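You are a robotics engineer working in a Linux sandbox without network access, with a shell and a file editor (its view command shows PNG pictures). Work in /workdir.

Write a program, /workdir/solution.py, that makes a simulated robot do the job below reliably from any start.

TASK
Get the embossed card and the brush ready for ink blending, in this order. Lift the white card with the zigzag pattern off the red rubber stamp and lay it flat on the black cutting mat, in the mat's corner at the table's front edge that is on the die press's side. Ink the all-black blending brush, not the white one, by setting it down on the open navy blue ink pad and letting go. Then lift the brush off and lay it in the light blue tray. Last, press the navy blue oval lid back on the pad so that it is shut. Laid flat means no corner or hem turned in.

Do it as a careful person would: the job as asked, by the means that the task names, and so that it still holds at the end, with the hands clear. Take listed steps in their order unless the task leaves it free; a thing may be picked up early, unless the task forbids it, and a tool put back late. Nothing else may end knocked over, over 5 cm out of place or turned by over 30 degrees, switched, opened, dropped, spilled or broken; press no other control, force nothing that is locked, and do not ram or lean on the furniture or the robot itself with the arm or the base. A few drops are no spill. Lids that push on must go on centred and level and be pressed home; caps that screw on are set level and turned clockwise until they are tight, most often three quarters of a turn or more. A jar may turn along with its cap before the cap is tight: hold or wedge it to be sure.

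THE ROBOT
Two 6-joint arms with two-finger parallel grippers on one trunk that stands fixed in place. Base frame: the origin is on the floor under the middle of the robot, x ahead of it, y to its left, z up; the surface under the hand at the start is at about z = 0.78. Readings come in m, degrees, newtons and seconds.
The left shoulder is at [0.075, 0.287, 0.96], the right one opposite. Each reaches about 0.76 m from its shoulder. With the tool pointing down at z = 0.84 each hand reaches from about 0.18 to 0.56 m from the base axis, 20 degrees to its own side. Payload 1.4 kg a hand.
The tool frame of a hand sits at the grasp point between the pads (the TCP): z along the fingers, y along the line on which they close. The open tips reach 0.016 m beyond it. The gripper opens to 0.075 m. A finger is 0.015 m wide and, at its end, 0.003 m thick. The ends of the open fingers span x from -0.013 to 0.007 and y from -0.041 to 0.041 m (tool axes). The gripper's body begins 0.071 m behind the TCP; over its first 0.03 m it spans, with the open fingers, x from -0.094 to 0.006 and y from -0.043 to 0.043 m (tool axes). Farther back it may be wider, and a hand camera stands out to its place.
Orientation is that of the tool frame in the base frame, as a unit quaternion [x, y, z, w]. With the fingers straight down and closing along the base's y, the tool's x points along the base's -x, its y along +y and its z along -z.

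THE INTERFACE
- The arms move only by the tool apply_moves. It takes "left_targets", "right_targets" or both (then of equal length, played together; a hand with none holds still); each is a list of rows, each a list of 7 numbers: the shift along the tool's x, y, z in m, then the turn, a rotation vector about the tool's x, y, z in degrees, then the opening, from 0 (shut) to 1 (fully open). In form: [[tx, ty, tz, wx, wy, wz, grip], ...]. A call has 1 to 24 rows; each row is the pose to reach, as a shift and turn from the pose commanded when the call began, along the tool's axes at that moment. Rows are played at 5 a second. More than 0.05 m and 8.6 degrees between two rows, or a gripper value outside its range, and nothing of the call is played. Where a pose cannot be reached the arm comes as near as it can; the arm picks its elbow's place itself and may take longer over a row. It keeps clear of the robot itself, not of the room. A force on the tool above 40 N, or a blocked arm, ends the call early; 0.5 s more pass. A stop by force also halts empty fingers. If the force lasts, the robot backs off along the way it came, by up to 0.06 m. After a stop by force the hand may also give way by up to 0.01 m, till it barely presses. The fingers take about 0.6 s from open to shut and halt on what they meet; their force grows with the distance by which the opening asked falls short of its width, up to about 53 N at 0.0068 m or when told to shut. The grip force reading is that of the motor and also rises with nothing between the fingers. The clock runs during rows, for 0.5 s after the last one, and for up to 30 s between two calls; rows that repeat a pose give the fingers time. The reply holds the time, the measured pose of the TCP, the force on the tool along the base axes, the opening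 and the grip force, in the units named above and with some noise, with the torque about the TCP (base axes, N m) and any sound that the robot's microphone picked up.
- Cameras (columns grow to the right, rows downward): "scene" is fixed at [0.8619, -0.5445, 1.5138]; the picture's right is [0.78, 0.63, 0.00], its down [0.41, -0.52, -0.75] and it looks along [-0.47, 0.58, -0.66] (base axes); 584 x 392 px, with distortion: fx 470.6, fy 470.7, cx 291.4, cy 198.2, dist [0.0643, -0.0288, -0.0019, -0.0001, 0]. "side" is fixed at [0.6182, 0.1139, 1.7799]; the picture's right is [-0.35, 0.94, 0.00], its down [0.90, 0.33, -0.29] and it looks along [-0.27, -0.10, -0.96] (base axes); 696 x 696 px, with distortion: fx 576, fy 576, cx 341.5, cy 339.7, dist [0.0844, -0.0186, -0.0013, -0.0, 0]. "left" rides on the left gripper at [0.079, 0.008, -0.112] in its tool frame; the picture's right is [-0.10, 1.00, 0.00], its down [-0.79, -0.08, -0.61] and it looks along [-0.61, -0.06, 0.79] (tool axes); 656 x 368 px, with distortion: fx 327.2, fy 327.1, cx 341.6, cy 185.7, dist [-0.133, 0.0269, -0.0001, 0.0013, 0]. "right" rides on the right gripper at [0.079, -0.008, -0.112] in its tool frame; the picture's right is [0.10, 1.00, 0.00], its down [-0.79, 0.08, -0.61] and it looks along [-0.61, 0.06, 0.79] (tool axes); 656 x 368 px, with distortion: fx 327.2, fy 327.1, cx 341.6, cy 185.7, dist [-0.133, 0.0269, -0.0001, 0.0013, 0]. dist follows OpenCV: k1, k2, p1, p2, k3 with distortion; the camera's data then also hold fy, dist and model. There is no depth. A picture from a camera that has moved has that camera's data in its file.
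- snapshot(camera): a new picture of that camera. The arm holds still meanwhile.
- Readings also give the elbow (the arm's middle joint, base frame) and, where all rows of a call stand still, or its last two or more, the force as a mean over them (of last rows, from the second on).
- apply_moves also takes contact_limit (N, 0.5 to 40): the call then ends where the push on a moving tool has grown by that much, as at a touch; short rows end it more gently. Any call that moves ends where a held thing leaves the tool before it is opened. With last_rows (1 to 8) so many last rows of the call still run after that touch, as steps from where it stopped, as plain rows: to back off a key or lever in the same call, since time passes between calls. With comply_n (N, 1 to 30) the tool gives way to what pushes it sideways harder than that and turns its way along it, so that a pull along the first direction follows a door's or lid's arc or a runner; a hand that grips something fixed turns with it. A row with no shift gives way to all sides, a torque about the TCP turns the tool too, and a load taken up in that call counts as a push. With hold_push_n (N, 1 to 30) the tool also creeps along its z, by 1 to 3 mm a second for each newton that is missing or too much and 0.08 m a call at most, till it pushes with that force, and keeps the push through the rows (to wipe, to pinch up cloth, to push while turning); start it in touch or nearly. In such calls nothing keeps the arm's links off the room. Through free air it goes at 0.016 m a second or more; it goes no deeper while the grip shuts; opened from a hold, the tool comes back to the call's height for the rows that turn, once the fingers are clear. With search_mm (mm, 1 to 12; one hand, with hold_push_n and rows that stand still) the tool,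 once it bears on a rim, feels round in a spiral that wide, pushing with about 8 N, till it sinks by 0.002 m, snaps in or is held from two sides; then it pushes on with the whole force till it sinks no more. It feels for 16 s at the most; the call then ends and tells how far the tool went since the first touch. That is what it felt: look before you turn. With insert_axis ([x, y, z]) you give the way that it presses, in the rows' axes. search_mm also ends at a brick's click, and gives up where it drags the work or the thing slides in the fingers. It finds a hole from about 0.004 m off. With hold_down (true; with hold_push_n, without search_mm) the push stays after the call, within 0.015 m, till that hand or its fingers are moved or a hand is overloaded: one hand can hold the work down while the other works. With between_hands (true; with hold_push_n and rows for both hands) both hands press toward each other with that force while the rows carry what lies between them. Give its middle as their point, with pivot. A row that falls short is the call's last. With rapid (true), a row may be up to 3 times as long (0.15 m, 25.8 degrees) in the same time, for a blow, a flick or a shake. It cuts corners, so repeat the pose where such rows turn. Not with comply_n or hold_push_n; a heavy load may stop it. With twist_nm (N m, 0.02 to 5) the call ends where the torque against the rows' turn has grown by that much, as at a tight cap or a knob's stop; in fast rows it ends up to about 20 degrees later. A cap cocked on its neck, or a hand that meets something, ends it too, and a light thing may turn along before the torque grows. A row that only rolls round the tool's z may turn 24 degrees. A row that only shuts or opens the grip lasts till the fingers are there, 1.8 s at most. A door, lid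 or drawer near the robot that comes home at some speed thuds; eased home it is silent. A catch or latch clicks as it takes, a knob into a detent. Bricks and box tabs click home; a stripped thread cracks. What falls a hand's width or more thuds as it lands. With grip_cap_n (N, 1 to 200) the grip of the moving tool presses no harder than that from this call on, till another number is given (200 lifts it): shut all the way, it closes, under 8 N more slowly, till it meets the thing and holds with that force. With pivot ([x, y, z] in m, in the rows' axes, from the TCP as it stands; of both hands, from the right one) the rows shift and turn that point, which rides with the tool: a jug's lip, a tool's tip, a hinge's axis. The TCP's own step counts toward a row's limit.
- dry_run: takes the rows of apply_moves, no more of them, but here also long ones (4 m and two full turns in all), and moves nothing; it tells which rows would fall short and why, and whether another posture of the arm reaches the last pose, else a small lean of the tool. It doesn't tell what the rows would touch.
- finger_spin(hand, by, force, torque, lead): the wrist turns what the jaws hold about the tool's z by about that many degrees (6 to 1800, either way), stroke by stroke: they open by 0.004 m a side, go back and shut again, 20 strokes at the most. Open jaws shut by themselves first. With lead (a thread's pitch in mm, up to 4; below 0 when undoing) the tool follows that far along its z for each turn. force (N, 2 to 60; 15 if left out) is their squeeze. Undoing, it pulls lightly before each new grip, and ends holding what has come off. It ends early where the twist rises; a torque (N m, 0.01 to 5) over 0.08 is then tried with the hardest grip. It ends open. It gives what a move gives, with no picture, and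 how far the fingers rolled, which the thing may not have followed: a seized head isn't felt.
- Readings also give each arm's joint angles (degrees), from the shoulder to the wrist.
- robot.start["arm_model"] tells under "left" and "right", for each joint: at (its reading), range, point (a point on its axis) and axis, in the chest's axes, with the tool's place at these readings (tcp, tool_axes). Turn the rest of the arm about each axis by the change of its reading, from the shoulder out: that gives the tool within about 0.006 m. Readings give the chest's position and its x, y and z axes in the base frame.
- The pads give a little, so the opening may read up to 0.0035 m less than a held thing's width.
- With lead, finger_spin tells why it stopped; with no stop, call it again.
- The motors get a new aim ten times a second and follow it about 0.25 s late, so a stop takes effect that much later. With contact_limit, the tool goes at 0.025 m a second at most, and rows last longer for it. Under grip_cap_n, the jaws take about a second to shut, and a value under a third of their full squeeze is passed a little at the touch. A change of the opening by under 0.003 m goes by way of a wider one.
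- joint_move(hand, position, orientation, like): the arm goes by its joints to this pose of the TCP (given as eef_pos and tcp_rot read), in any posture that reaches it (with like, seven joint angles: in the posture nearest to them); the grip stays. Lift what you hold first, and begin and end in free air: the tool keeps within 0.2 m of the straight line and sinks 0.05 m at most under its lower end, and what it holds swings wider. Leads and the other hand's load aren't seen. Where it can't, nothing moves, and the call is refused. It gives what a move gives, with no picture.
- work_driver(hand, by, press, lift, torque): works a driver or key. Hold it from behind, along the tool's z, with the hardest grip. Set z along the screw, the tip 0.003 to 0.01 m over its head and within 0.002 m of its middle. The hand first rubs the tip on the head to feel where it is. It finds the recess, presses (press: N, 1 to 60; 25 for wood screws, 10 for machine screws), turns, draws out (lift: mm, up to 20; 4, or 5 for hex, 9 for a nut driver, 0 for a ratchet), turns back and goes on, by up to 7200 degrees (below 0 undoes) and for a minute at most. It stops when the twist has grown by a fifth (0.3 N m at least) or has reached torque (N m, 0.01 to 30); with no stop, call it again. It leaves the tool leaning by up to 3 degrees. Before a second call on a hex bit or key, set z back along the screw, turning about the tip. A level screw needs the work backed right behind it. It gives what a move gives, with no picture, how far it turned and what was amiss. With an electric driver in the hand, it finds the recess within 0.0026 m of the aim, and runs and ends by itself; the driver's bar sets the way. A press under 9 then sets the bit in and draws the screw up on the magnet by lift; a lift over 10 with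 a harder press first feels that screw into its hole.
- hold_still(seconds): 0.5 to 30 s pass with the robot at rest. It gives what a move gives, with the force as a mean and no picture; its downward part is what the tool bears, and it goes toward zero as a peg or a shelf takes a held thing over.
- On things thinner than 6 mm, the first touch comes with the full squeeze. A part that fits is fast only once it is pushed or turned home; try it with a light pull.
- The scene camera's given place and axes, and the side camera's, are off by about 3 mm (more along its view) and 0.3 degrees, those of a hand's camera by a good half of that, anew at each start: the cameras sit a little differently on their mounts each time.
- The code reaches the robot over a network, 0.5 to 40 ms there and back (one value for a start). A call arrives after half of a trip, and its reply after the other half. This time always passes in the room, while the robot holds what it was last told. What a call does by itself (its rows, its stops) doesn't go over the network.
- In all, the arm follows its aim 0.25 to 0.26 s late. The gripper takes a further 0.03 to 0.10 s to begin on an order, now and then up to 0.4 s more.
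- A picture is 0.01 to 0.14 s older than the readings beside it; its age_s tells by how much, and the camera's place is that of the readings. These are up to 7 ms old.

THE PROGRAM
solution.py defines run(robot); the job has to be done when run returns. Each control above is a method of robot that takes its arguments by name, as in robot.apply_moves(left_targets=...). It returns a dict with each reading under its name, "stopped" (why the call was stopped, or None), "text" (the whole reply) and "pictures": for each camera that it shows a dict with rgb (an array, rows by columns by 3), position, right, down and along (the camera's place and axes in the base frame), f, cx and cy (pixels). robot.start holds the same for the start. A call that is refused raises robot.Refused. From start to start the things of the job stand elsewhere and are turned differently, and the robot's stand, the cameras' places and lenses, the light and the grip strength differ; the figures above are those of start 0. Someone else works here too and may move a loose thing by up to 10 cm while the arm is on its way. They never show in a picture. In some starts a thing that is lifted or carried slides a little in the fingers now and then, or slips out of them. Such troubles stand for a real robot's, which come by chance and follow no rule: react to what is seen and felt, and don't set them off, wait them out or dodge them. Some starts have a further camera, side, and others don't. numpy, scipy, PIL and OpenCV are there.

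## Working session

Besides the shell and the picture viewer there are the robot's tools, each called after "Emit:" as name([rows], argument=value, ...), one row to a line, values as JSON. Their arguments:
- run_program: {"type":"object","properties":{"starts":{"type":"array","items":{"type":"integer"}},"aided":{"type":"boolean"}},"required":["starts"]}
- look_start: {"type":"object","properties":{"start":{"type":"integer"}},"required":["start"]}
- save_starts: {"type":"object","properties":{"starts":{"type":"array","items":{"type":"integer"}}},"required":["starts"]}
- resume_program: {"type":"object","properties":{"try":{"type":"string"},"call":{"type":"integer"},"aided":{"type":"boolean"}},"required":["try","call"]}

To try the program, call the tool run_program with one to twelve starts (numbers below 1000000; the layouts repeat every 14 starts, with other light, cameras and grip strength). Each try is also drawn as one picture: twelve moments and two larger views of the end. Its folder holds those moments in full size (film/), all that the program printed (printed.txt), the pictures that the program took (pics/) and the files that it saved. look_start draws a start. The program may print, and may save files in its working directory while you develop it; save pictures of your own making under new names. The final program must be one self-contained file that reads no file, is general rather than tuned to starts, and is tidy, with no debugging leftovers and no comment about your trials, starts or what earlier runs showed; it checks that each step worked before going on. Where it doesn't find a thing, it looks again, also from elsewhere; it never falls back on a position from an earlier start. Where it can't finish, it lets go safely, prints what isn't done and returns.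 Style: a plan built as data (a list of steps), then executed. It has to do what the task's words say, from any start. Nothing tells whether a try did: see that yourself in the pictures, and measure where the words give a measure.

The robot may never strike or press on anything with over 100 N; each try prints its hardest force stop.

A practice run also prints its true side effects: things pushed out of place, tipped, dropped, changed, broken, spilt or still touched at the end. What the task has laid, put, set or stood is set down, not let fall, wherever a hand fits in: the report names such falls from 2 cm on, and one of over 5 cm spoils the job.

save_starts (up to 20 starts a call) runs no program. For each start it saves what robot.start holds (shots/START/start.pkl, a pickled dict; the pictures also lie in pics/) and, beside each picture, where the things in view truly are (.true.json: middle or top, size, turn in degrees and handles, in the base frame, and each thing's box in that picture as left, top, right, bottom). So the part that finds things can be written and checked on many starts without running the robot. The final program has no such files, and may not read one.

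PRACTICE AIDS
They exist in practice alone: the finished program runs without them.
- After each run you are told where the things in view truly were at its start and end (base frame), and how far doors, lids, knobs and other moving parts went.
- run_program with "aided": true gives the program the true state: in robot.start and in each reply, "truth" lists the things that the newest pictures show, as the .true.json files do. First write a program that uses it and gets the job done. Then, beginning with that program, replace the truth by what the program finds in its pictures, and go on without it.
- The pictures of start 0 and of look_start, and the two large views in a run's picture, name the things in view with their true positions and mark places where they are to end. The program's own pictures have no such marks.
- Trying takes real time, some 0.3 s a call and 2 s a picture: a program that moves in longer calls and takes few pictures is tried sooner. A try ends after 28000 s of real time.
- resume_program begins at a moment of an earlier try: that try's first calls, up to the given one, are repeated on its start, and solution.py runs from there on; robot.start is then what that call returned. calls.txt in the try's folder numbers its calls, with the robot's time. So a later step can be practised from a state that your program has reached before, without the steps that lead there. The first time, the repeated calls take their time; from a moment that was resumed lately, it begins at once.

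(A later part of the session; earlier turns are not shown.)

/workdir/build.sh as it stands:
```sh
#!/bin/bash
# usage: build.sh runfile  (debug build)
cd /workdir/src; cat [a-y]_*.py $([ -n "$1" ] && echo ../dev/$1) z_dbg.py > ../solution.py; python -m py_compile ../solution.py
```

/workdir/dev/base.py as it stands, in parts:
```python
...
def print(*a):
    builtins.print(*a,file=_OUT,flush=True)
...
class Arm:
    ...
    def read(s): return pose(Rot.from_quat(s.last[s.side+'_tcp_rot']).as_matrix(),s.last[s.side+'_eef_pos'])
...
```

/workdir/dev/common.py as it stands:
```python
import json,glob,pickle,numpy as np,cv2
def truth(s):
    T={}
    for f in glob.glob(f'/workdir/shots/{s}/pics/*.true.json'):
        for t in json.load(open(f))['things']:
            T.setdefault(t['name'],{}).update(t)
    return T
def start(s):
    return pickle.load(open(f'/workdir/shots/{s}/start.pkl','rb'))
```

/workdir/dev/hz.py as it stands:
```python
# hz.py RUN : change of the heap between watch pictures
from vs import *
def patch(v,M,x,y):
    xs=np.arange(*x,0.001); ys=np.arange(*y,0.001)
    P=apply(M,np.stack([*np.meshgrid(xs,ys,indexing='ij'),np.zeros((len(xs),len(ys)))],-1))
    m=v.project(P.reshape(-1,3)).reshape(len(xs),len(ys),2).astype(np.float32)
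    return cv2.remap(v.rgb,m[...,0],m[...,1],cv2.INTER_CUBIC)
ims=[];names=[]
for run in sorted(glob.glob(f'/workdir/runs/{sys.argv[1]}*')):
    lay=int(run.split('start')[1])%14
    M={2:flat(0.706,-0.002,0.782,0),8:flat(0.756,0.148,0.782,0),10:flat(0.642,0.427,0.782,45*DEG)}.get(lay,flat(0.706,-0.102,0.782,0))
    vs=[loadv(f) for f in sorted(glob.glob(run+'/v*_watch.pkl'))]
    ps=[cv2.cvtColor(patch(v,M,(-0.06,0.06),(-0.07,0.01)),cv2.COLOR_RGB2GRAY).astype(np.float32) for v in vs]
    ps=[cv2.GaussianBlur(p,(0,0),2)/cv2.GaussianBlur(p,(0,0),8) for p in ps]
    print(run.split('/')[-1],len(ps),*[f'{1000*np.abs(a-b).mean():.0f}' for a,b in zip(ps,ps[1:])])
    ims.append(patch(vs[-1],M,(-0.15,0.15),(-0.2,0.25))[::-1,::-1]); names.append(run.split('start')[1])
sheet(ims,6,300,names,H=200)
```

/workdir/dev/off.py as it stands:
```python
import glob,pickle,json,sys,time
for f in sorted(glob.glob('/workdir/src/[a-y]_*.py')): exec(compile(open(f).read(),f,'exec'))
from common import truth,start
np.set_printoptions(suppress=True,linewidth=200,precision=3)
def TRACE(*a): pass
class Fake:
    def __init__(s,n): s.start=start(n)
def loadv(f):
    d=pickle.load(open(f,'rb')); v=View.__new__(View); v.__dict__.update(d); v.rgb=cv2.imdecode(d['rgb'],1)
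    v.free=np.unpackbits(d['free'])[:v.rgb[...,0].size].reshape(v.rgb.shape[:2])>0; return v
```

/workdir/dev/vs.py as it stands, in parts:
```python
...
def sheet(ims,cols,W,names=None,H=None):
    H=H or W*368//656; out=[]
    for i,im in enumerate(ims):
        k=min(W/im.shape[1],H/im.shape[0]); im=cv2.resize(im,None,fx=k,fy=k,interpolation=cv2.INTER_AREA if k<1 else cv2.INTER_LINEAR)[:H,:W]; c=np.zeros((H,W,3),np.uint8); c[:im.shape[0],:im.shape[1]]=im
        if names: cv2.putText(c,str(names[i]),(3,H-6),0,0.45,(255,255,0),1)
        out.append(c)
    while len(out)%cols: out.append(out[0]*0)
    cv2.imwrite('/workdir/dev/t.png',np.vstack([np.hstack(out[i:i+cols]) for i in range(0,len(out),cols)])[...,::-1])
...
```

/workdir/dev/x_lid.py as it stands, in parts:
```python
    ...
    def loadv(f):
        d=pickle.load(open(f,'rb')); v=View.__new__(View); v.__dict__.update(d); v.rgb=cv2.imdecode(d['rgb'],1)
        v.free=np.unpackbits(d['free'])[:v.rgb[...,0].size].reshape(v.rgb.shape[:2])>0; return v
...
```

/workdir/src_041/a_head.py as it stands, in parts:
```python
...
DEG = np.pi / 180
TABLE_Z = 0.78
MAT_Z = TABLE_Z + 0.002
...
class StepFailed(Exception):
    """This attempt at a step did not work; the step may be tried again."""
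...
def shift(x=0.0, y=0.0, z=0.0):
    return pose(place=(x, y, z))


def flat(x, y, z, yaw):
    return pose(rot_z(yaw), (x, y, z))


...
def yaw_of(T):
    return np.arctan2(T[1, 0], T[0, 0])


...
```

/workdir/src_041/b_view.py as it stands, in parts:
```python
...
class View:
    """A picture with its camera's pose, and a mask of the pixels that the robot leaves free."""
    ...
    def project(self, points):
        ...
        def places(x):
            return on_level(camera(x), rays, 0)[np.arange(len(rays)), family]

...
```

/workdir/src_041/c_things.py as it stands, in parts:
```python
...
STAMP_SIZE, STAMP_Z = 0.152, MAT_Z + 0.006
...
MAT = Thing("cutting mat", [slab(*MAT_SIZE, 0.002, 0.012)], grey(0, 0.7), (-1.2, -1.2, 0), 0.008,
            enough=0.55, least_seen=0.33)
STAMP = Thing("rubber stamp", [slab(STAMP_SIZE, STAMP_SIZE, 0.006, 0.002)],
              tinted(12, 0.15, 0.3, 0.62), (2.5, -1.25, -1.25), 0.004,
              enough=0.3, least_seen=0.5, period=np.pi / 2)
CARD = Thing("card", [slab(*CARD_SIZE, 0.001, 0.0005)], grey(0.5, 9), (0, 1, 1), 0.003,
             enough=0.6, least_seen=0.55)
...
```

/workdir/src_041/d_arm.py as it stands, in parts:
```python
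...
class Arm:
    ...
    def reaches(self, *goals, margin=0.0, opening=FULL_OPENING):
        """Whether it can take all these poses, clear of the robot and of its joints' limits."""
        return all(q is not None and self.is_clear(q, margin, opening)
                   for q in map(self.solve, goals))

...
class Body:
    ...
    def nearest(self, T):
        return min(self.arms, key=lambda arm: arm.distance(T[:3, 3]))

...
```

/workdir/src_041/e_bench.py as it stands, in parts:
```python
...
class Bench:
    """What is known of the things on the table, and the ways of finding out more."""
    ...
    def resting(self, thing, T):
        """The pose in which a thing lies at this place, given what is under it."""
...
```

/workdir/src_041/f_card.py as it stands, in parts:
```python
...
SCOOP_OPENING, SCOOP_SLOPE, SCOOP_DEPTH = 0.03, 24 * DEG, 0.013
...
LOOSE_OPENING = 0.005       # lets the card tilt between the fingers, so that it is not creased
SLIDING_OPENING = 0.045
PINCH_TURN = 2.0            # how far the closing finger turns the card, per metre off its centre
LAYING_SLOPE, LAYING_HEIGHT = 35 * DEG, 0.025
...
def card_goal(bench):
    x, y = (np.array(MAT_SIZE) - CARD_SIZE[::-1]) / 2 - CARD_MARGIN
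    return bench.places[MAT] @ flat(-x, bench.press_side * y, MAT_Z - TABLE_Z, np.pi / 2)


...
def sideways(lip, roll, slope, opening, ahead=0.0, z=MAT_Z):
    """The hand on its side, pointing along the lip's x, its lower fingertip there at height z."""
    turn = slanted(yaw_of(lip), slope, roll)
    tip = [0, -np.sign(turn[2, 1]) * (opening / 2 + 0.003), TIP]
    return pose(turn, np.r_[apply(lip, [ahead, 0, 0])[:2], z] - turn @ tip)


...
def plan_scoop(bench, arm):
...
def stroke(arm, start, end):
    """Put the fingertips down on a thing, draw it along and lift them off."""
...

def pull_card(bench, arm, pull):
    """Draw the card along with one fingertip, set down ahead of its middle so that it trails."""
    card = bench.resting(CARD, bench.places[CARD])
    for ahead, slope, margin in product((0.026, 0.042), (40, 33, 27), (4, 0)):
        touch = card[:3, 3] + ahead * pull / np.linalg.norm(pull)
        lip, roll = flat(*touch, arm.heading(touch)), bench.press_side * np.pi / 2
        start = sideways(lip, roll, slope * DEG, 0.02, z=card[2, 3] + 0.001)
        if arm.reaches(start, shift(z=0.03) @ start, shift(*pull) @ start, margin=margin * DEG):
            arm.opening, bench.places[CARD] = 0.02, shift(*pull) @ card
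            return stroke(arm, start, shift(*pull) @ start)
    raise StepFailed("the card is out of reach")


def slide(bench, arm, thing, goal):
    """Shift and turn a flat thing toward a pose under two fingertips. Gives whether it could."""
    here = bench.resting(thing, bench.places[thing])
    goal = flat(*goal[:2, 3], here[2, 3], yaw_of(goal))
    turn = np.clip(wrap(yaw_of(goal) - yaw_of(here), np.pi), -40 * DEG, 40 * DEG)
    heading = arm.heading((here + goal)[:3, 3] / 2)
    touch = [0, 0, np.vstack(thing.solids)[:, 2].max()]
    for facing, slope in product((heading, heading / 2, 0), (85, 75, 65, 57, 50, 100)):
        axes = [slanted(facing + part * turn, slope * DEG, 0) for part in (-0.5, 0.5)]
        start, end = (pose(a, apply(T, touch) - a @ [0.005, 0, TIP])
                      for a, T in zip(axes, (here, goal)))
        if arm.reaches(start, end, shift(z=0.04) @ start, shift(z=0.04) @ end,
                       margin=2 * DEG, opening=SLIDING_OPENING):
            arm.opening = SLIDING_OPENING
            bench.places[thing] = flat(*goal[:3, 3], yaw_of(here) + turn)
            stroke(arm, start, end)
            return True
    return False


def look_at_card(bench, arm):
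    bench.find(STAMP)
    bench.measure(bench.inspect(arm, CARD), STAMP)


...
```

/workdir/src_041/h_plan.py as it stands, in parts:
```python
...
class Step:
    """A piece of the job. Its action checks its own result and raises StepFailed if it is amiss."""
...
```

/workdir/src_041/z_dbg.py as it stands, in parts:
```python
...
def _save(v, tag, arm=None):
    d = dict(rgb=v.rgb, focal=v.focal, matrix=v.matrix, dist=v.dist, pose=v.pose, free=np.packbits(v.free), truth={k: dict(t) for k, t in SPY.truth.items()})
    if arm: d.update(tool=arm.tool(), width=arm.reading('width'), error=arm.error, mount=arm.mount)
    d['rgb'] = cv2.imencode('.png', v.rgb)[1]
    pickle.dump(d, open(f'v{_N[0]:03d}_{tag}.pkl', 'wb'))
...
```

View /workdir/dev/t.png

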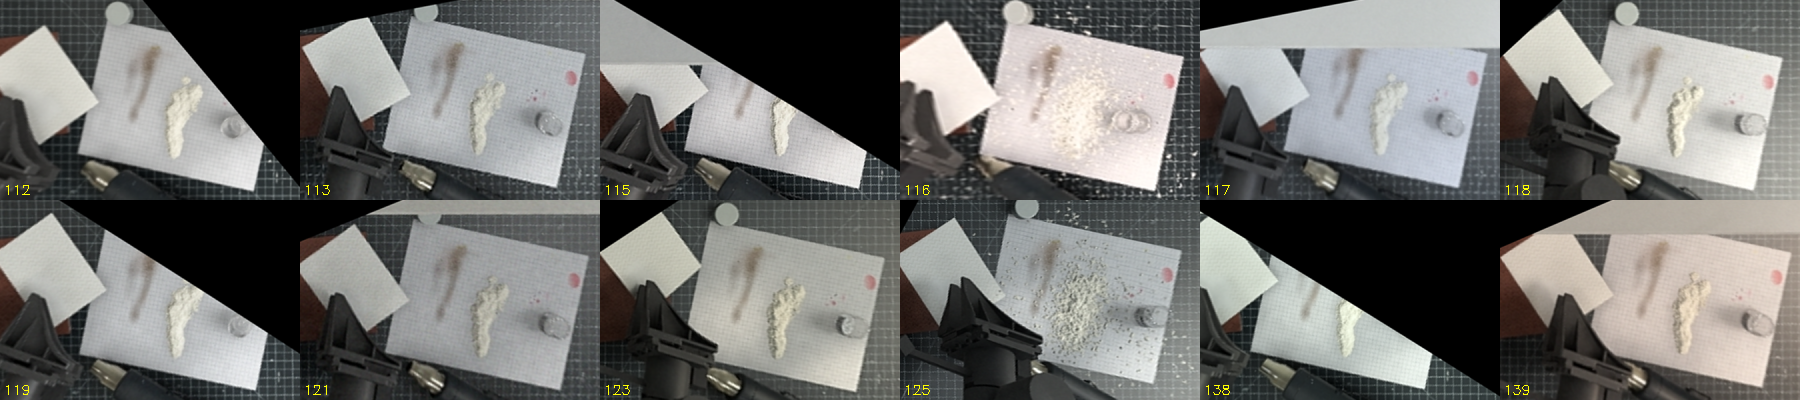

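```bash
cd /workdir/dev; cat > hz2.py <<'E'
import glob,re,sys,numpy as np
for f in sorted(glob.glob(f'/workdir/runs/{sys.argv[1]}*/out.txt')):
    L=open(f).read().split('\n'); k=0
    for i,l in enumerate(L):
        if '] felt' in l:
            S=[x for x in L[:i] if 'settle' in x][-4:]
            w=next((x for x in L[i:] if 'watch' in x),'')
            v=[[list(map(float,g.replace(',',' ').split())) for g in re.findall(r'\[([^\]]*)\]',s)[1:]] for s in S]
            z=[round((x[0][2]-v[0][0][2])*1000-x[1][2],1) for x in v]
            name=f.split('/')[3]
            if np.diff(z).max()>0.65 or f'{name[-3:]}:{k}' in sys.argv[2:]:
                print(name,w, v[-1][0][:2],'z',z,'x',[-x[1][0] for x in v],'y',[-x[1][1] for x in v], 'fz',[x[3][2] for x in v])
            k+=1
E
python hz2.py 053 116:0 116:1 116:2 125:14 125:15 125:16 125:17 125:18 123:17 123:18 123:19 123:20 123:21 123:22 123:23 123:24 123:25 123:26 123:27; python - <<'E'
from vs import *
fs=sorted(glob.glob('/workdir/runs/053_start123/v*_watch.pkl'))[-11:]
ims=[]
for f in fs:
    v=loadv(f); c=v.project(np.array([[0.73,0.07,0.8]]))[0].astype(int)
    ims.append(cv2.getRectSubPix(v.rgb,(160,130),tuple(map(float,c))))
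ims.append(cv2.imread(sorted(glob.glob('/workdir/runs/053_start123/film/*'))[-1])[...,::-1])
sheet(ims,6,300,[f[-14:-10] for f in fs]+['end'],H=244)
E
```

```text
053_start112 [43] watch 1 24 2.4 [0.7062, 0.0881] z [2.0, 3.4, 3.0, 2.4] x [1.1, 1.4, 1.3, 1.0] y [-0.8, -0.5, -0.5, -0.1] fz [3.6, 1.4, 1.4, 1.6]
053_start112 [91] watch 6 40 3.1 [0.7104, 0.0609] z [2.5, 3.4, 3.0, 3.1] x [-0.0, 0.9, 0.9, 1.1] y [1.3, 1.0, 1.0, 0.9] fz [1.4, 0.2, 2.1, 0.9]
053_start112 [237] watch 20 40 2.5 [0.7019, 0.0591] z [2.6, 2.3, 1.9, 2.6] x [-0.3, 0.7, 1.0, 1.5] y [0.5, -0.0, -0.8, -0.7] fz [3.1, 3.4, 3.5, 2.9]
053_start113 [52] watch 1 24 15.5 [0.7021, 0.0593] z [14.8, 16.8, 15.7, 15.5] x [3.7, 3.6, 2.2, 2.0] y [-1.1, -1.0, -0.5, -0.5] fz [4.4, -3.1, -2.5, -1.9]
053_start115 [257] watch 22 40 2.9 [0.7286, 0.088] z [2.6, 3.5, 3.3, 2.9] x [0.8, 1.6, 1.5, 1.5] y [1.1, 1.2, 0.9, 0.9] fz [2.8, 2.1, 1.7, 2.9]
053_start115 [277] watch 24 40 3.0 [0.7315, 0.0981] z [3.0, 3.2, 2.3, 3.0] x [-0.1, 0.5, 0.5, 1.6] y [-0.8, -0.9, -0.9, -1.1] fz [2.5, 2.9, 2.3, 1.0]
053_start116 [32] watch 0 40 3.5 [0.7026, 0.0713] z [3.9, 3.6, 3.7, 3.6] x [-0.2, -0.1, 0.0, 0.0] y [0.2, 0.2, 0.2, 0.2] fz [1.3, 2.2, 3.5, 2.2]
053_start116 [43] watch 1 24 3.8 [0.7044, 0.0909] z [3.5, 3.8, 4.5, 3.8] x [0.7, 0.8, 0.7, 0.9] y [0.3, 0.3, 0.4, -0.0] fz [3.9, 3.2, 2.1, 2.5]
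053_start116 [52] watch 2 40 3.5 [0.7112, 0.074] z [3.5, 3.8, 3.5, 3.5] x [0.4, 1.0, 0.9, 0.9] y [-0.2, -0.7, -0.4, -0.4] fz [2.6, 1.7, 2.6, 2.0]
053_start116 [100] watch 7 24 4.1 [0.7056, 0.0631] z [3.6, 3.7, 3.4, 4.1] x [0.4, 0.5, 0.8, 1.5] y [1.0, 1.1, 1.0, 0.3] fz [3.2, 2.9, 3.6, 0.5]
053_start116 [129] watch 10 40 3.5 [0.7132, 0.0714] z [3.9, 4.6, 4.4, 3.6] x [-0.3, 0.5, 1.2, 1.7] y [0.1, 0.0, 0.1, 0.2] fz [2.7, 1.0, -0.6, 1.7]
053_start116 [176] watch 14 40 4.3 [0.6924, 0.0606] z [3.8, 4.6, 4.4, 4.3] x [-0.4, 0.2, 0.1, 0.1] y [0.3, -0.2, -0.1, -0.1] fz [2.8, 2.0, 2.5, 2.0]
053_start116 [260] watch 22 40 5.9 [0.7215, 0.0921] z [3.7, 3.1, 6.4, 5.9] x [-0.4, -0.1, 1.2, 1.0] y [-0.7, -0.8, -1.0, -0.9] fz [2.6, 2.7, 0.4, 0.0]
053_start116 [280] watch 24 40 4.2 [0.7199, 0.0871] z [4.7, 3.5, 3.5, 4.2] x [0.6, 0.3, 0.8, 1.2] y [1.0, 1.1, 0.7, 0.3] fz [1.3, 2.1, 2.3, 0.2]
053_start116 [302] watch 26 40 3.4 [0.7076, 0.0827] z [3.6, 4.5, 3.6, 3.4] x [0.6, 1.3, 1.2, 1.3] y [-0.0, 0.0, 0.0, 0.0] fz [1.2, 0.5, 1.7, 0.9]
053_start117 [53] watch 2 40 1.5 [0.7112, 0.0723] z [1.4, 2.4, 1.8, 1.6] x [-0.3, 1.5, 1.3, 1.1] y [0.9, 0.1, -0.1, -0.0] fz [1.5, 2.4, 0.9, 0.1]
053_start117 [81] watch 5 24 1.1 [0.6881, 0.0764] z [1.2, 1.9, 1.7, 1.0] x [-0.1, 0.8, 0.8, 1.3] y [0.0, -0.3, -0.2, -0.4] fz [3.7, 2.8, 3.3, 4.8]
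053_start118 [54] watch 2 40 -3.0 [0.7134, 0.0752] z [0.1, -3.2, -2.5, -3.0] x [-1.1, -0.6, 0.8, 0.7] y [0.9, 0.9, -0.4, -0.2] fz [2.1, 2.0, 1.3, 2.1]
053_start118 [143] watch 11 24 11.0 [0.6952, 0.0667] z [10.3, 12.2, 11.1, 10.9] x [3.2, 3.4, 3.0, 2.9] y [-0.0, -0.2, 0.3, 0.3] fz [6.3, -2.8, -2.6, -1.1]
053_start119 [33] watch 0 40 2.1 [0.7088, 0.0696] z [1.3, 4.3, 2.4, 2.1] x [-0.8, 2.6, 1.5, 1.6] y [1.6, 0.1, 0.7, 0.4] fz [4.3, 2.3, 2.5, 2.2]
053_start119 [198] watch 16 40 2.1 [0.7202, 0.0853] z [2.2, 3.7, 2.3, 2.2] x [-0.8, 1.0, 0.4, 0.6] y [-0.1, -1.1, -0.4, -0.5] fz [2.3, 1.3, 2.2, 2.0]
053_start121 [292] watch 24 40 2.2 [0.7109, 0.0847] z [2.0, 2.8, 2.3, 2.2] x [0.7, 2.2, 2.2, 2.0] y [0.4, 0.1, -0.0, 0.1] fz [2.8, 0.2, 1.0, 1.9]
053_start123 [52] watch 2 40 0.5 [0.7135, 0.075] z [0.9, -0.4, -0.3, 0.6] x [-0.5, -0.8, -0.7, 0.3] y [-0.6, -0.4, -0.5, -0.6] fz [1.3, 2.6, 2.2, 2.3]
053_start123 [101] watch 7 24 0.6 [0.7175, 0.092] z [0.7, -0.8, -0.5, 0.6] x [-0.6, -0.2, 0.8, 1.5] y [0.1, 0.3, -0.1, -0.4] fz [4.5, 4.2, 3.8, 2.9]
053_start123 [208] watch 17 24 -0.5 [0.713, 0.0758] z [0.4, -0.5, -0.8, -0.5] x [-0.4, -0.1, 0.3, 0.9] y [1.3, 0.9, 0.4, 0.3] fz [2.7, 3.3, 3.4, 2.2]
053_start123 [217] watch 18 40 -0.8 [0.7037, 0.0796] z [1.5, -0.8, -1.0, -0.8] x [-0.5, -0.2, 1.0, 1.3] y [-0.9, -0.8, -1.0, -1.1] fz [3.3, 1.5, 2.1, 2.6]
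053_start123 [227] watch 19 24 0.8 [0.6903, 0.0716] z [1.2, 0.4, 0.7, 0.8] x [-0.4, -0.3, 0.5, 1.2] y [0.6, 0.7, 0.4, -0.3] fz [-0.1, 3.4, 2.8, 0.5]
053_start123 [238] watch 20 40 -0.8 [0.7363, 0.0989] z [1.7, 1.3, 0.8, -0.7] x [-0.3, 1.5, 1.5, 2.2] y [0.2, 0.1, 0.2, -0.1] fz [1.5, -0.1, 1.3, 0.7]
053_start123 [249] watch 21 24 0.2 [0.7153, 0.0656] z [1.0, 1.0, 0.9, 0.2] x [-0.9, 0.8, 0.8, 0.8] y [0.4, -0.4, -0.3, -0.7] fz [4.6, 2.1, 1.8, 3.0]
053_start123 [260] watch 22 40 0.5 [0.7253, 0.0712] z [2.9, 0.7, -0.0, 0.5] x [0.3, 0.6, 1.6, 2.2] y [0.4, 0.6, 0.3, -0.1] fz [2.2, 3.2, 2.5, 0.5]
053_start123 [271] watch 23 24 0.3 [0.713, 0.0758] z [1.0, 0.5, 0.4, 0.3] x [0.4, 1.4, 1.6, 1.7] y [-0.5, -0.7, -0.6, -0.9] fz [2.3, 4.3, 2.6, 2.1]
053_start123 [280] watch 24 40 -0.8 [0.7283, 0.0813] z [-0.5, -0.4, -0.7, -0.8] x [0.5, 1.8, 1.8, 1.7] y [-0.3, -0.2, -0.1, -0.0] fz [1.7, 1.6, 2.2, 1.5]
053_start123 [290] watch 25 24 0.3 [0.7122, 0.091] z [1.5, 0.4, 0.5, 0.3] x [0.5, 0.9, 0.9, 1.1] y [0.5, 0.5, 0.3, 0.2] fz [1.3, 3.5, 3.4, 2.8]
053_start123 [301] watch 26 40 0.7 [0.7147, 0.0716] z [0.6, 0.1, -0.3, 0.8] x [-0.2, 0.4, 1.1, 1.6] y [0.3, 0.1, -0.5, -1.0] fz [2.2, 2.5, 1.7, 1.7]
053_start123 [311] watch 27 24 0.4 [0.7262, 0.0931] z [1.2, 0.4, 0.4, 0.4] x [0.0, 0.1, 0.2, 0.2] y [0.4, 0.4, 0.3, 0.3] fz [6.1, 3.1, 3.1, 2.9]
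053_start125 [182] watch 14 40 -0.5 [0.6967, 0.0613] z [0.3, -0.6, -0.4, -0.4] x [0.1, 0.8, 1.2, 1.2] y [0.0, 0.2, 0.2, 0.1] fz [-0.3, 3.5, 2.9, 1.2]
053_start125 [193] watch 15 24 -1.3 [0.7, 0.0729] z [2.2, -0.7, -1.1, -1.3] x [1.6, 1.2, 1.3, 1.5] y [0.6, 0.8, 1.0, 1.0] fz [2.6, 2.3, 2.7, 3.1]
053_start125 [203] watch 16 40 -1.2 [0.7202, 0.0933] z [-0.3, -0.4, -1.2, -1.2] x [-0.7, 1.0, 1.4, 1.6] y [-1.2, -1.5, -1.2, -1.2] fz [1.3, 2.6, 1.8, 1.3]
053_start125 [213] watch 17 24 -1.2 [0.7116, 0.0926] z [-0.5, -1.1, -1.0, -1.2] x [-0.4, 1.6, 2.0, 1.9] y [1.7, 0.6, 0.4, 0.2] fz [3.0, 3.4, 2.0, 2.4]
053_start125 [224] watch 18 40 -0.6 [0.6977, 0.0817] z [2.3, -0.3, -0.7, -0.6] x [0.1, 1.1, 1.6, 1.7] y [0.4, -0.9, -1.2, -1.2] fz [2.6, 1.8, 1.4, 1.8]
053_start139 [103] watch 6 40 0.1 [0.727, 0.0867] z [0.1, -0.5, 0.2, 0.2] x [-0.6, 0.4, 1.5, 1.4] y [-0.5, -0.8, -1.4, -1.1] fz [1.6, 3.3, 0.9, 2.4]
```

View /workdir/dev/t.png

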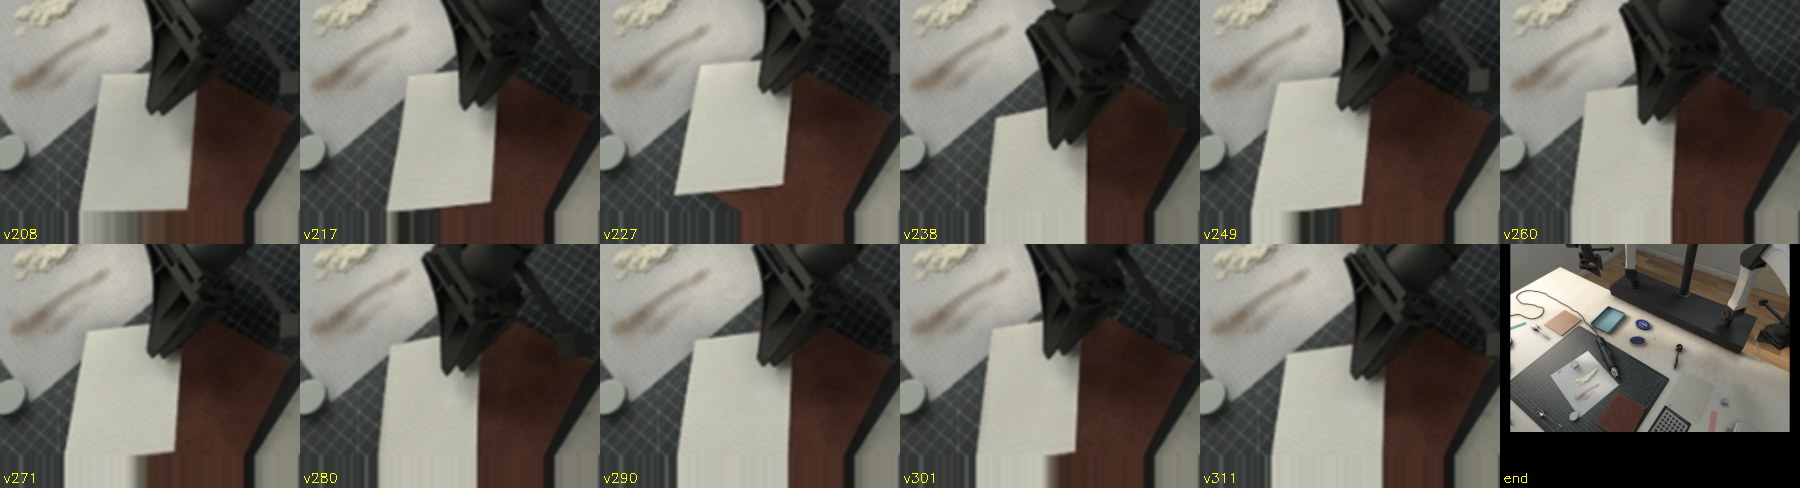

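```bash
cd /workdir; diff -r src src_041 && echo "src == backup"; cp -r src src_042; python - <<'E'
p='/workdir/src/f_card.py'; s=open(p).read()
a=s.index('def pull_card'); b=s.index('def slide(')
s=s[:a]+'''def pull_card(bench, arm, pull):
    """Draw the card along with one fingertip, set down ahead of its middle so that it trails.

    A finger that lies flat digs in least, and has room where it comes from the mat's free corner.
    """
    card = bench.resting(CARD, bench.places[CARD])
    roll = bench.press_side * np.pi / 2
    from_corner = yaw_of(bench.places[MAT]) - bench.press_side * 45 * DEG
    for ahead in (0.026, 0.042):
        touch = card[:3, 3] + ahead * pull / np.linalg.norm(pull)
        leans = [(from_corner, SCOOP_SLOPE)]
        leans += [(arm.heading(touch), slope * DEG) for slope in (40, 33, 27)]
        for (heading, slope), margin in product(leans, (4 * DEG, 0)):
            start = sideways(flat(*touch, heading), roll, slope, PULL_OPENING, z=touch[2] + 0.001)
            if arm.reaches(start, shift(z=0.03) @ start, shift(*pull) @ start, margin=margin):
                TRACE('pull', ahead, heading / DEG, slope / DEG, margin / DEG, pull)
                arm.opening, bench.places[CARD] = PULL_OPENING, shift(*pull) @ card
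                return stroke(arm, start, shift(*pull) @ start)
    raise StepFailed("the card is out of reach")


'''+s[b:]
s=s.replace("SLIDING_OPENING = 0.045\n","PULL_OPENING, SLIDING_OPENING = 0.025, 0.045\n")
open(p,'w').write(s)
E
cat dev/off.py; ls shots | head -20
```

```text
src == backup
import glob,pickle,json,sys,time
for f in sorted(glob.glob('/workdir/src/[a-y]_*.py')): exec(compile(open(f).read(),f,'exec'))
from common import truth,start
np.set_printoptions(suppress=True,linewidth=200,precision=3)
def TRACE(*a): pass
class Fake:
    def __init__(s,n): s.start=start(n)
def loadv(f):
    d=pickle.load(open(f,'rb')); v=View.__new__(View); v.__dict__.update(d); v.rgb=cv2.imdecode(d['rgb'],1)
    v.free=np.unpackbits(d['free'])[:v.rgb[...,0].size].reshape(v.rgb.shape[:2])>0; return v
0
1
10
11
12
13
14
15
16
17
18
19
2
28
3
33
36
38
4
46
```

```bash
cd /workdir/dev; cat > t45.py <<'E'
import off
from off import *
off.stroke=lambda *a: None
off.TRACE=lambda *a: print('   ',*[np.round(x,3) if not isinstance(x,str) else x for x in a],end='')
for run in sorted(glob.glob('/workdir/runs/04[013]*')+glob.glob('/workdir/runs/039*')+glob.glob('/workdir/runs/053*')):
    n=int(run.split('start')[1]); lay=n%14
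    v=next(v for v in map(loadv,sorted(glob.glob(run+'/v0[23]*_left.pkl'))[::-1]) if 'zigzag card' in v.truth)
    b=Bench(Fake(lay)); arm=b.body.arms[0]; arm.error=v.error; b.press_side=1
    t=v.truth; c=np.array(t['zigzag card']['own_corners']); e=c[3]-c[0]+c[2]-c[1]
    b.places[CARD]=flat(*c.mean(0)-[0,0,0.001],np.arctan2(e[1],e[0]))
    b.places[MAT]=flat(*t['cutting mat']['centre'][:2],TABLE_Z,t['cutting mat']['yaw']*DEG+np.pi/2)
    s=t['rubber background stamp']; b.places[STAMP]=flat(*s['centre'][:2],MAT_Z,s['yaw']*DEG)
    print(run[-12:],lay,end='')
    sc=plan_scoop(b,arm)
    way=(card_goal(b)-b.places[CARD])[:2,3]
    pull=np.r_[0.03*way/np.linalg.norm(way),0] if sc is None else sc.pull*(1+0.009/np.linalg.norm(sc.pull))
    try: pull_card(b,arm,pull)
    except StepFailed as e: print(e,end='')
    print()
E
python t45.py
```

```text
039_start101 3    scoop plan [-0.043  0.009  0.   ] -90 1 0.0    pull 0.026 -45.0 24.0 4.0 [-0.052  0.011  0.   ]
039_start102 4    scoop plan [-0.  0.  0.] -90 1 0.0/workdir/dev/t45.py:16: RuntimeWarning: divide by zero encountered in scalar divide
  pull=np.r_[0.03*way/np.linalg.norm(way),0] if sc is None else sc.pull*(1+0.009/np.linalg.norm(sc.pull))
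/workdir/dev/t45.py:16: RuntimeWarning: invalid value encountered in multiply
  pull=np.r_[0.03*way/np.linalg.norm(way),0] if sc is None else sc.pull*(1+0.009/np.linalg.norm(sc.pull))
numpy/linalg/_linalg.py:2431: RuntimeWarning: invalid value encountered in det
  r = _umath_linalg.det(a, signature=signature)
Traceback (most recent call last):
  File "/workdir/dev/t45.py", line 17, in <module>
    try: pull_card(b,arm,pull)
         ~~~~~~~~~^^^^^^^^^^^^
  File "/workdir/src/f_card.py", line 107, in pull_card
    if arm.reaches(start, shift(z=0.03) @ start, shift(*pull) @ start, margin=margin):
       ~~~~~~~~~~~^^^^^^^^^^^^^^^^^^^^^^^^^^^^^^^^^^^^^^^^^^^^^^^^^^^^^^^^^^^^^^^^^^^
  File "/workdir/src/d_arm.py", line 120, in reaches
    return all(q is not None and self.is_clear(q, margin, opening)
  File "/workdir/src/d_arm.py", line 121, in <genexpr>
    for q in map(self.solve, goals))
             ~~~^^^^^^^^^^^^^^^^^^^
  File "/workdir/src/d_arm.py", line 103, in solve
    q[5] = difference(goal, tool)[3:] @ axes[5]
           ~~~~~~~~~~^^^^^^^^^^^^
  File "/workdir/src/a_head.py", line 88, in difference
    return np.r_[A[:3, 3] - B[:3, 3], rotvec(A[:3, :3] @ B[:3, :3].T)]
                                      ~~~~~~^^^^^^^^^^^^^^^^^^^^^^^^^
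  File "/workdir/src/a_head.py", line 57, in rotvec
    return Rotation.from_matrix(matrix).as_rotvec()
           ~~~~~~~~~~~~~~~~~~~~^^^^^^^^
  File "scipy/spatial/transform/_rotation.pyx", line 1159, in scipy.spatial.transform._rotation.Rotation.from_matrix
numpy.linalg.LinAlgError: SVD did not converge
```

```bash
cd /workdir/dev; sed -i "s|    t=v.truth; c=|    t=dict(v.truth); t['zigzag card']=next(w for w in map(loadv,sorted(glob.glob(run+'/v0[0-3]*.pkl'))) if 'zigzag card' in w.truth).truth['zigzag card']; c=|" t45.py; python t45.py
```

```text
039_start101 3    scoop plan [-0.043  0.009  0.   ] -90 1 0.0    pull 0.026 -45.0 24.0 4.0 [-0.052  0.011  0.   ]
039_start102 4    scoop plan [-0.043  0.009  0.   ] -90 1 0.0    pull 0.026 -45.0 24.0 4.0 [-0.052  0.011  0.   ]
039_start106 8    scoop plan [-0.047  0.01   0.   ] -70 1 0.0    pull 0.026 2.014 40.0 4.0 [-0.056  0.011  0.   ]
039_start108 10    scoop plan [-0.037 -0.024  0.   ] -80 1 0.0    pull 0.026 0.0 24.0 4.0 [-0.044 -0.029  0.   ]
/039_start29 1    scoop plan [-0.043  0.009  0.   ] -90 1 0.0    pull 0.026 -45.0 24.0 4.0 [-0.052  0.011  0.   ]
/039_start53 11    scoop plan [-0.043  0.009  0.   ] -90 1 0.0    pull 0.026 -45.0 24.0 4.0 [-0.052  0.011  0.   ]
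040_start101 3    scoop plan [-0.043  0.009  0.   ] -90 1 0.0    pull 0.026 -45.0 24.0 4.0 [-0.052  0.011  0.   ]
040_start106 8    scoop plan [-0.047  0.01   0.   ] -70 1 0.0    pull 0.026 2.014 40.0 4.0 [-0.056  0.011  0.   ]
040_start108 10    scoop plan [-0.037 -0.024  0.   ] -80 1 0.0    pull 0.026 0.0 24.0 4.0 [-0.044 -0.029  0.   ]
/040_start55 13    scoop plan [-0.043  0.009  0.   ] -90 1 0.0    pull 0.026 -45.0 24.0 4.0 [-0.052  0.011  0.   ]
041_start101 3    scoop plan [-0.043  0.009  0.   ] -90 1 0.0    pull 0.026 -45.0 24.0 4.0 [-0.052  0.011  0.   ]
041_start108 10    scoop plan [-0.037 -0.024  0.   ] -80 1 0.0    pull 0.026 0.0 24.0 4.0 [-0.044 -0.029  0.   ]
/041_start52 10    scoop plan [-0.037 -0.024  0.   ] -80 1 0.0    pull 0.026 0.0 24.0 4.0 [-0.044 -0.029  0.   ]
/041_start55 13    scoop plan [-0.043  0.009  0.   ] -90 1 0.0    pull 0.026 -45.0 24.0 4.0 [-0.052  0.011  0.   ]
043_start124 12    scoop plan [-0.043  0.009  0.   ] -80 1 0.0    pull 0.026 -45.0 24.0 4.0 [-0.052  0.011  0.   ]
043_start125 13    scoop plan [-0.043  0.009  0.   ] -90 1 0.0    pull 0.026 -45.0 24.0 4.0 [-0.052  0.011  0.   ]
043_start126 0    scoop plan [-0.043  0.009  0.   ] -90 1 0.0    pull 0.026 -45.0 24.0 4.0 [-0.052  0.011  0.   ]
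043_start128 2    scoop plan [-0.043  0.009  0.   ] -80 1 0.0    pull 0.026 -45.0 24.0 0.0 [-0.052  0.011  0.   ]
043_start134 8    scoop plan [-0.047  0.01   0.   ] -70 1 0.0    pull 0.026 2.014 40.0 4.0 [-0.056  0.011  0.   ]
043_start136 10    scoop plan [-0.037 -0.024  0.   ] -80 1 0.0    pull 0.026 0.0 24.0 4.0 [-0.044 -0.029  0.   ]
053_start112 0    scoop plan [-0.043  0.009  0.   ] -80 1 0.0    pull 0.026 -45.0 24.0 4.0 [-0.052  0.011  0.   ]
053_start113 1    scoop plan [-0.043  0.009  0.   ] -90 1 0.0    pull 0.026 -45.0 24.0 4.0 [-0.052  0.011  0.   ]
053_start115 3    scoop plan [-0.043  0.009  0.   ] -90 1 0.0    pull 0.026 -45.0 24.0 4.0 [-0.052  0.011  0.   ]
053_start116 4    scoop plan [-0.043  0.009  0.   ] -90 1 0.0    pull 0.026 -45.0 24.0 4.0 [-0.052  0.011  0.   ]
053_start117 5    scoop plan [-0.043  0.009  0.   ] -90 1 0.0    pull 0.026 -45.0 24.0 4.0 [-0.052  0.011  0.   ]
053_start118 6    scoop plan [-0.043  0.009  0.   ] -90 1 0.0    pull 0.026 -45.0 24.0 4.0 [-0.052  0.011  0.   ]
053_start119 7    scoop plan [-0.043  0.009  0.   ] -90 1 0.0    pull 0.026 -45.0 24.0 4.0 [-0.052  0.011  0.   ]
053_start121 9    scoop plan [-0.043  0.009  0.   ] -90 1 0.0    pull 0.026 -45.0 24.0 4.0 [-0.052  0.011  0.   ]
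053_start123 11    scoop plan [-0.043  0.009  0.   ] -90 1 0.0    pull 0.026 -45.0 24.0 4.0 [-0.052  0.011  0.   ]
053_start125 13    scoop plan [-0.043  0.009  0.   ] -90 1 0.0    pull 0.026 -45.0 24.0 4.0 [-0.052  0.011  0.   ]
053_start138 12    scoop plan [-0.043  0.009  0.   ] -80 1 0.0    pull 0.026 -45.0 24.0 4.0 [-0.052  0.011  0.   ]
053_start139 13    scoop plan [-0.043  0.009  0.   ] -90 1 0.0    pull 0.026 -45.0 24.0 4.0 [-0.052  0.011  0.   ]
```

```bash
cd /workdir; cat > dev/r_hazard2.py <<'E'

def experiment(bench):
    arm = bench.body.nearest(card_goal(bench))
    rng = np.random.default_rng(2)
    def watch(*tag):
        v = View(bench.body.robot.snapshot(camera='scene')["pictures"]['scene']); _save(v, 'watch')
        TRACE('watch', *tag, np.array(SPY.truth['zigzag card']['own_corners'])[:, 2].max())
    home = None
    for i in range(11):
        look_at_card(bench, arm)
        card = bench.places[CARD]
        TRACE('height', np.array(SPY.truth['zigzag card']['own_corners'])[:, 2].max())
        if home is None:
            home = card
            way = (card_goal(bench) - card)[:2, 3]
            out = shift(*0.052 * way / np.linalg.norm(way)) @ card
            watch('base')
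        pull = (out - card)[:3, 3] * [1, 1, 0]
        touch = card[:3, 3] + 0.026 * pull / np.linalg.norm(pull)
        bench.places[CARD] = shift(*rng.uniform(-0.005, 0.005, 2)) @ card
        pull_card(bench, arm, pull)
        watch(i, 'pull')
        touch = card[:3, 3] + pull + np.r_[rng.uniform(-0.005, 0.005, 2), 0]
        T = sideways(flat(*touch, yaw_of(bench.places[MAT]) - 45 * DEG), np.pi / 2, SCOOP_SLOPE, PULL_OPENING, z=STAMP_Z + 0.001)
        back = shift(*-pull) @ T
        if not arm.reaches(back, shift(z=0.04) @ back):
            T = shift(*0.026 * pull / np.linalg.norm(pull)) @ T; back = shift(*-pull) @ T
        stroke(arm, T, back)
        watch(i, 'push')
PLAN = [PLAN[0], PLAN[1], Step('experiment', experiment, 1)]
E
./build.sh r_hazard2.py; sed -i 's|/cv2.GaussianBlur(p,(0,0),8) for|/(1+cv2.GaussianBlur(p,(0,0),8)) for|' dev/hz.py
```

```text
(no output)
```

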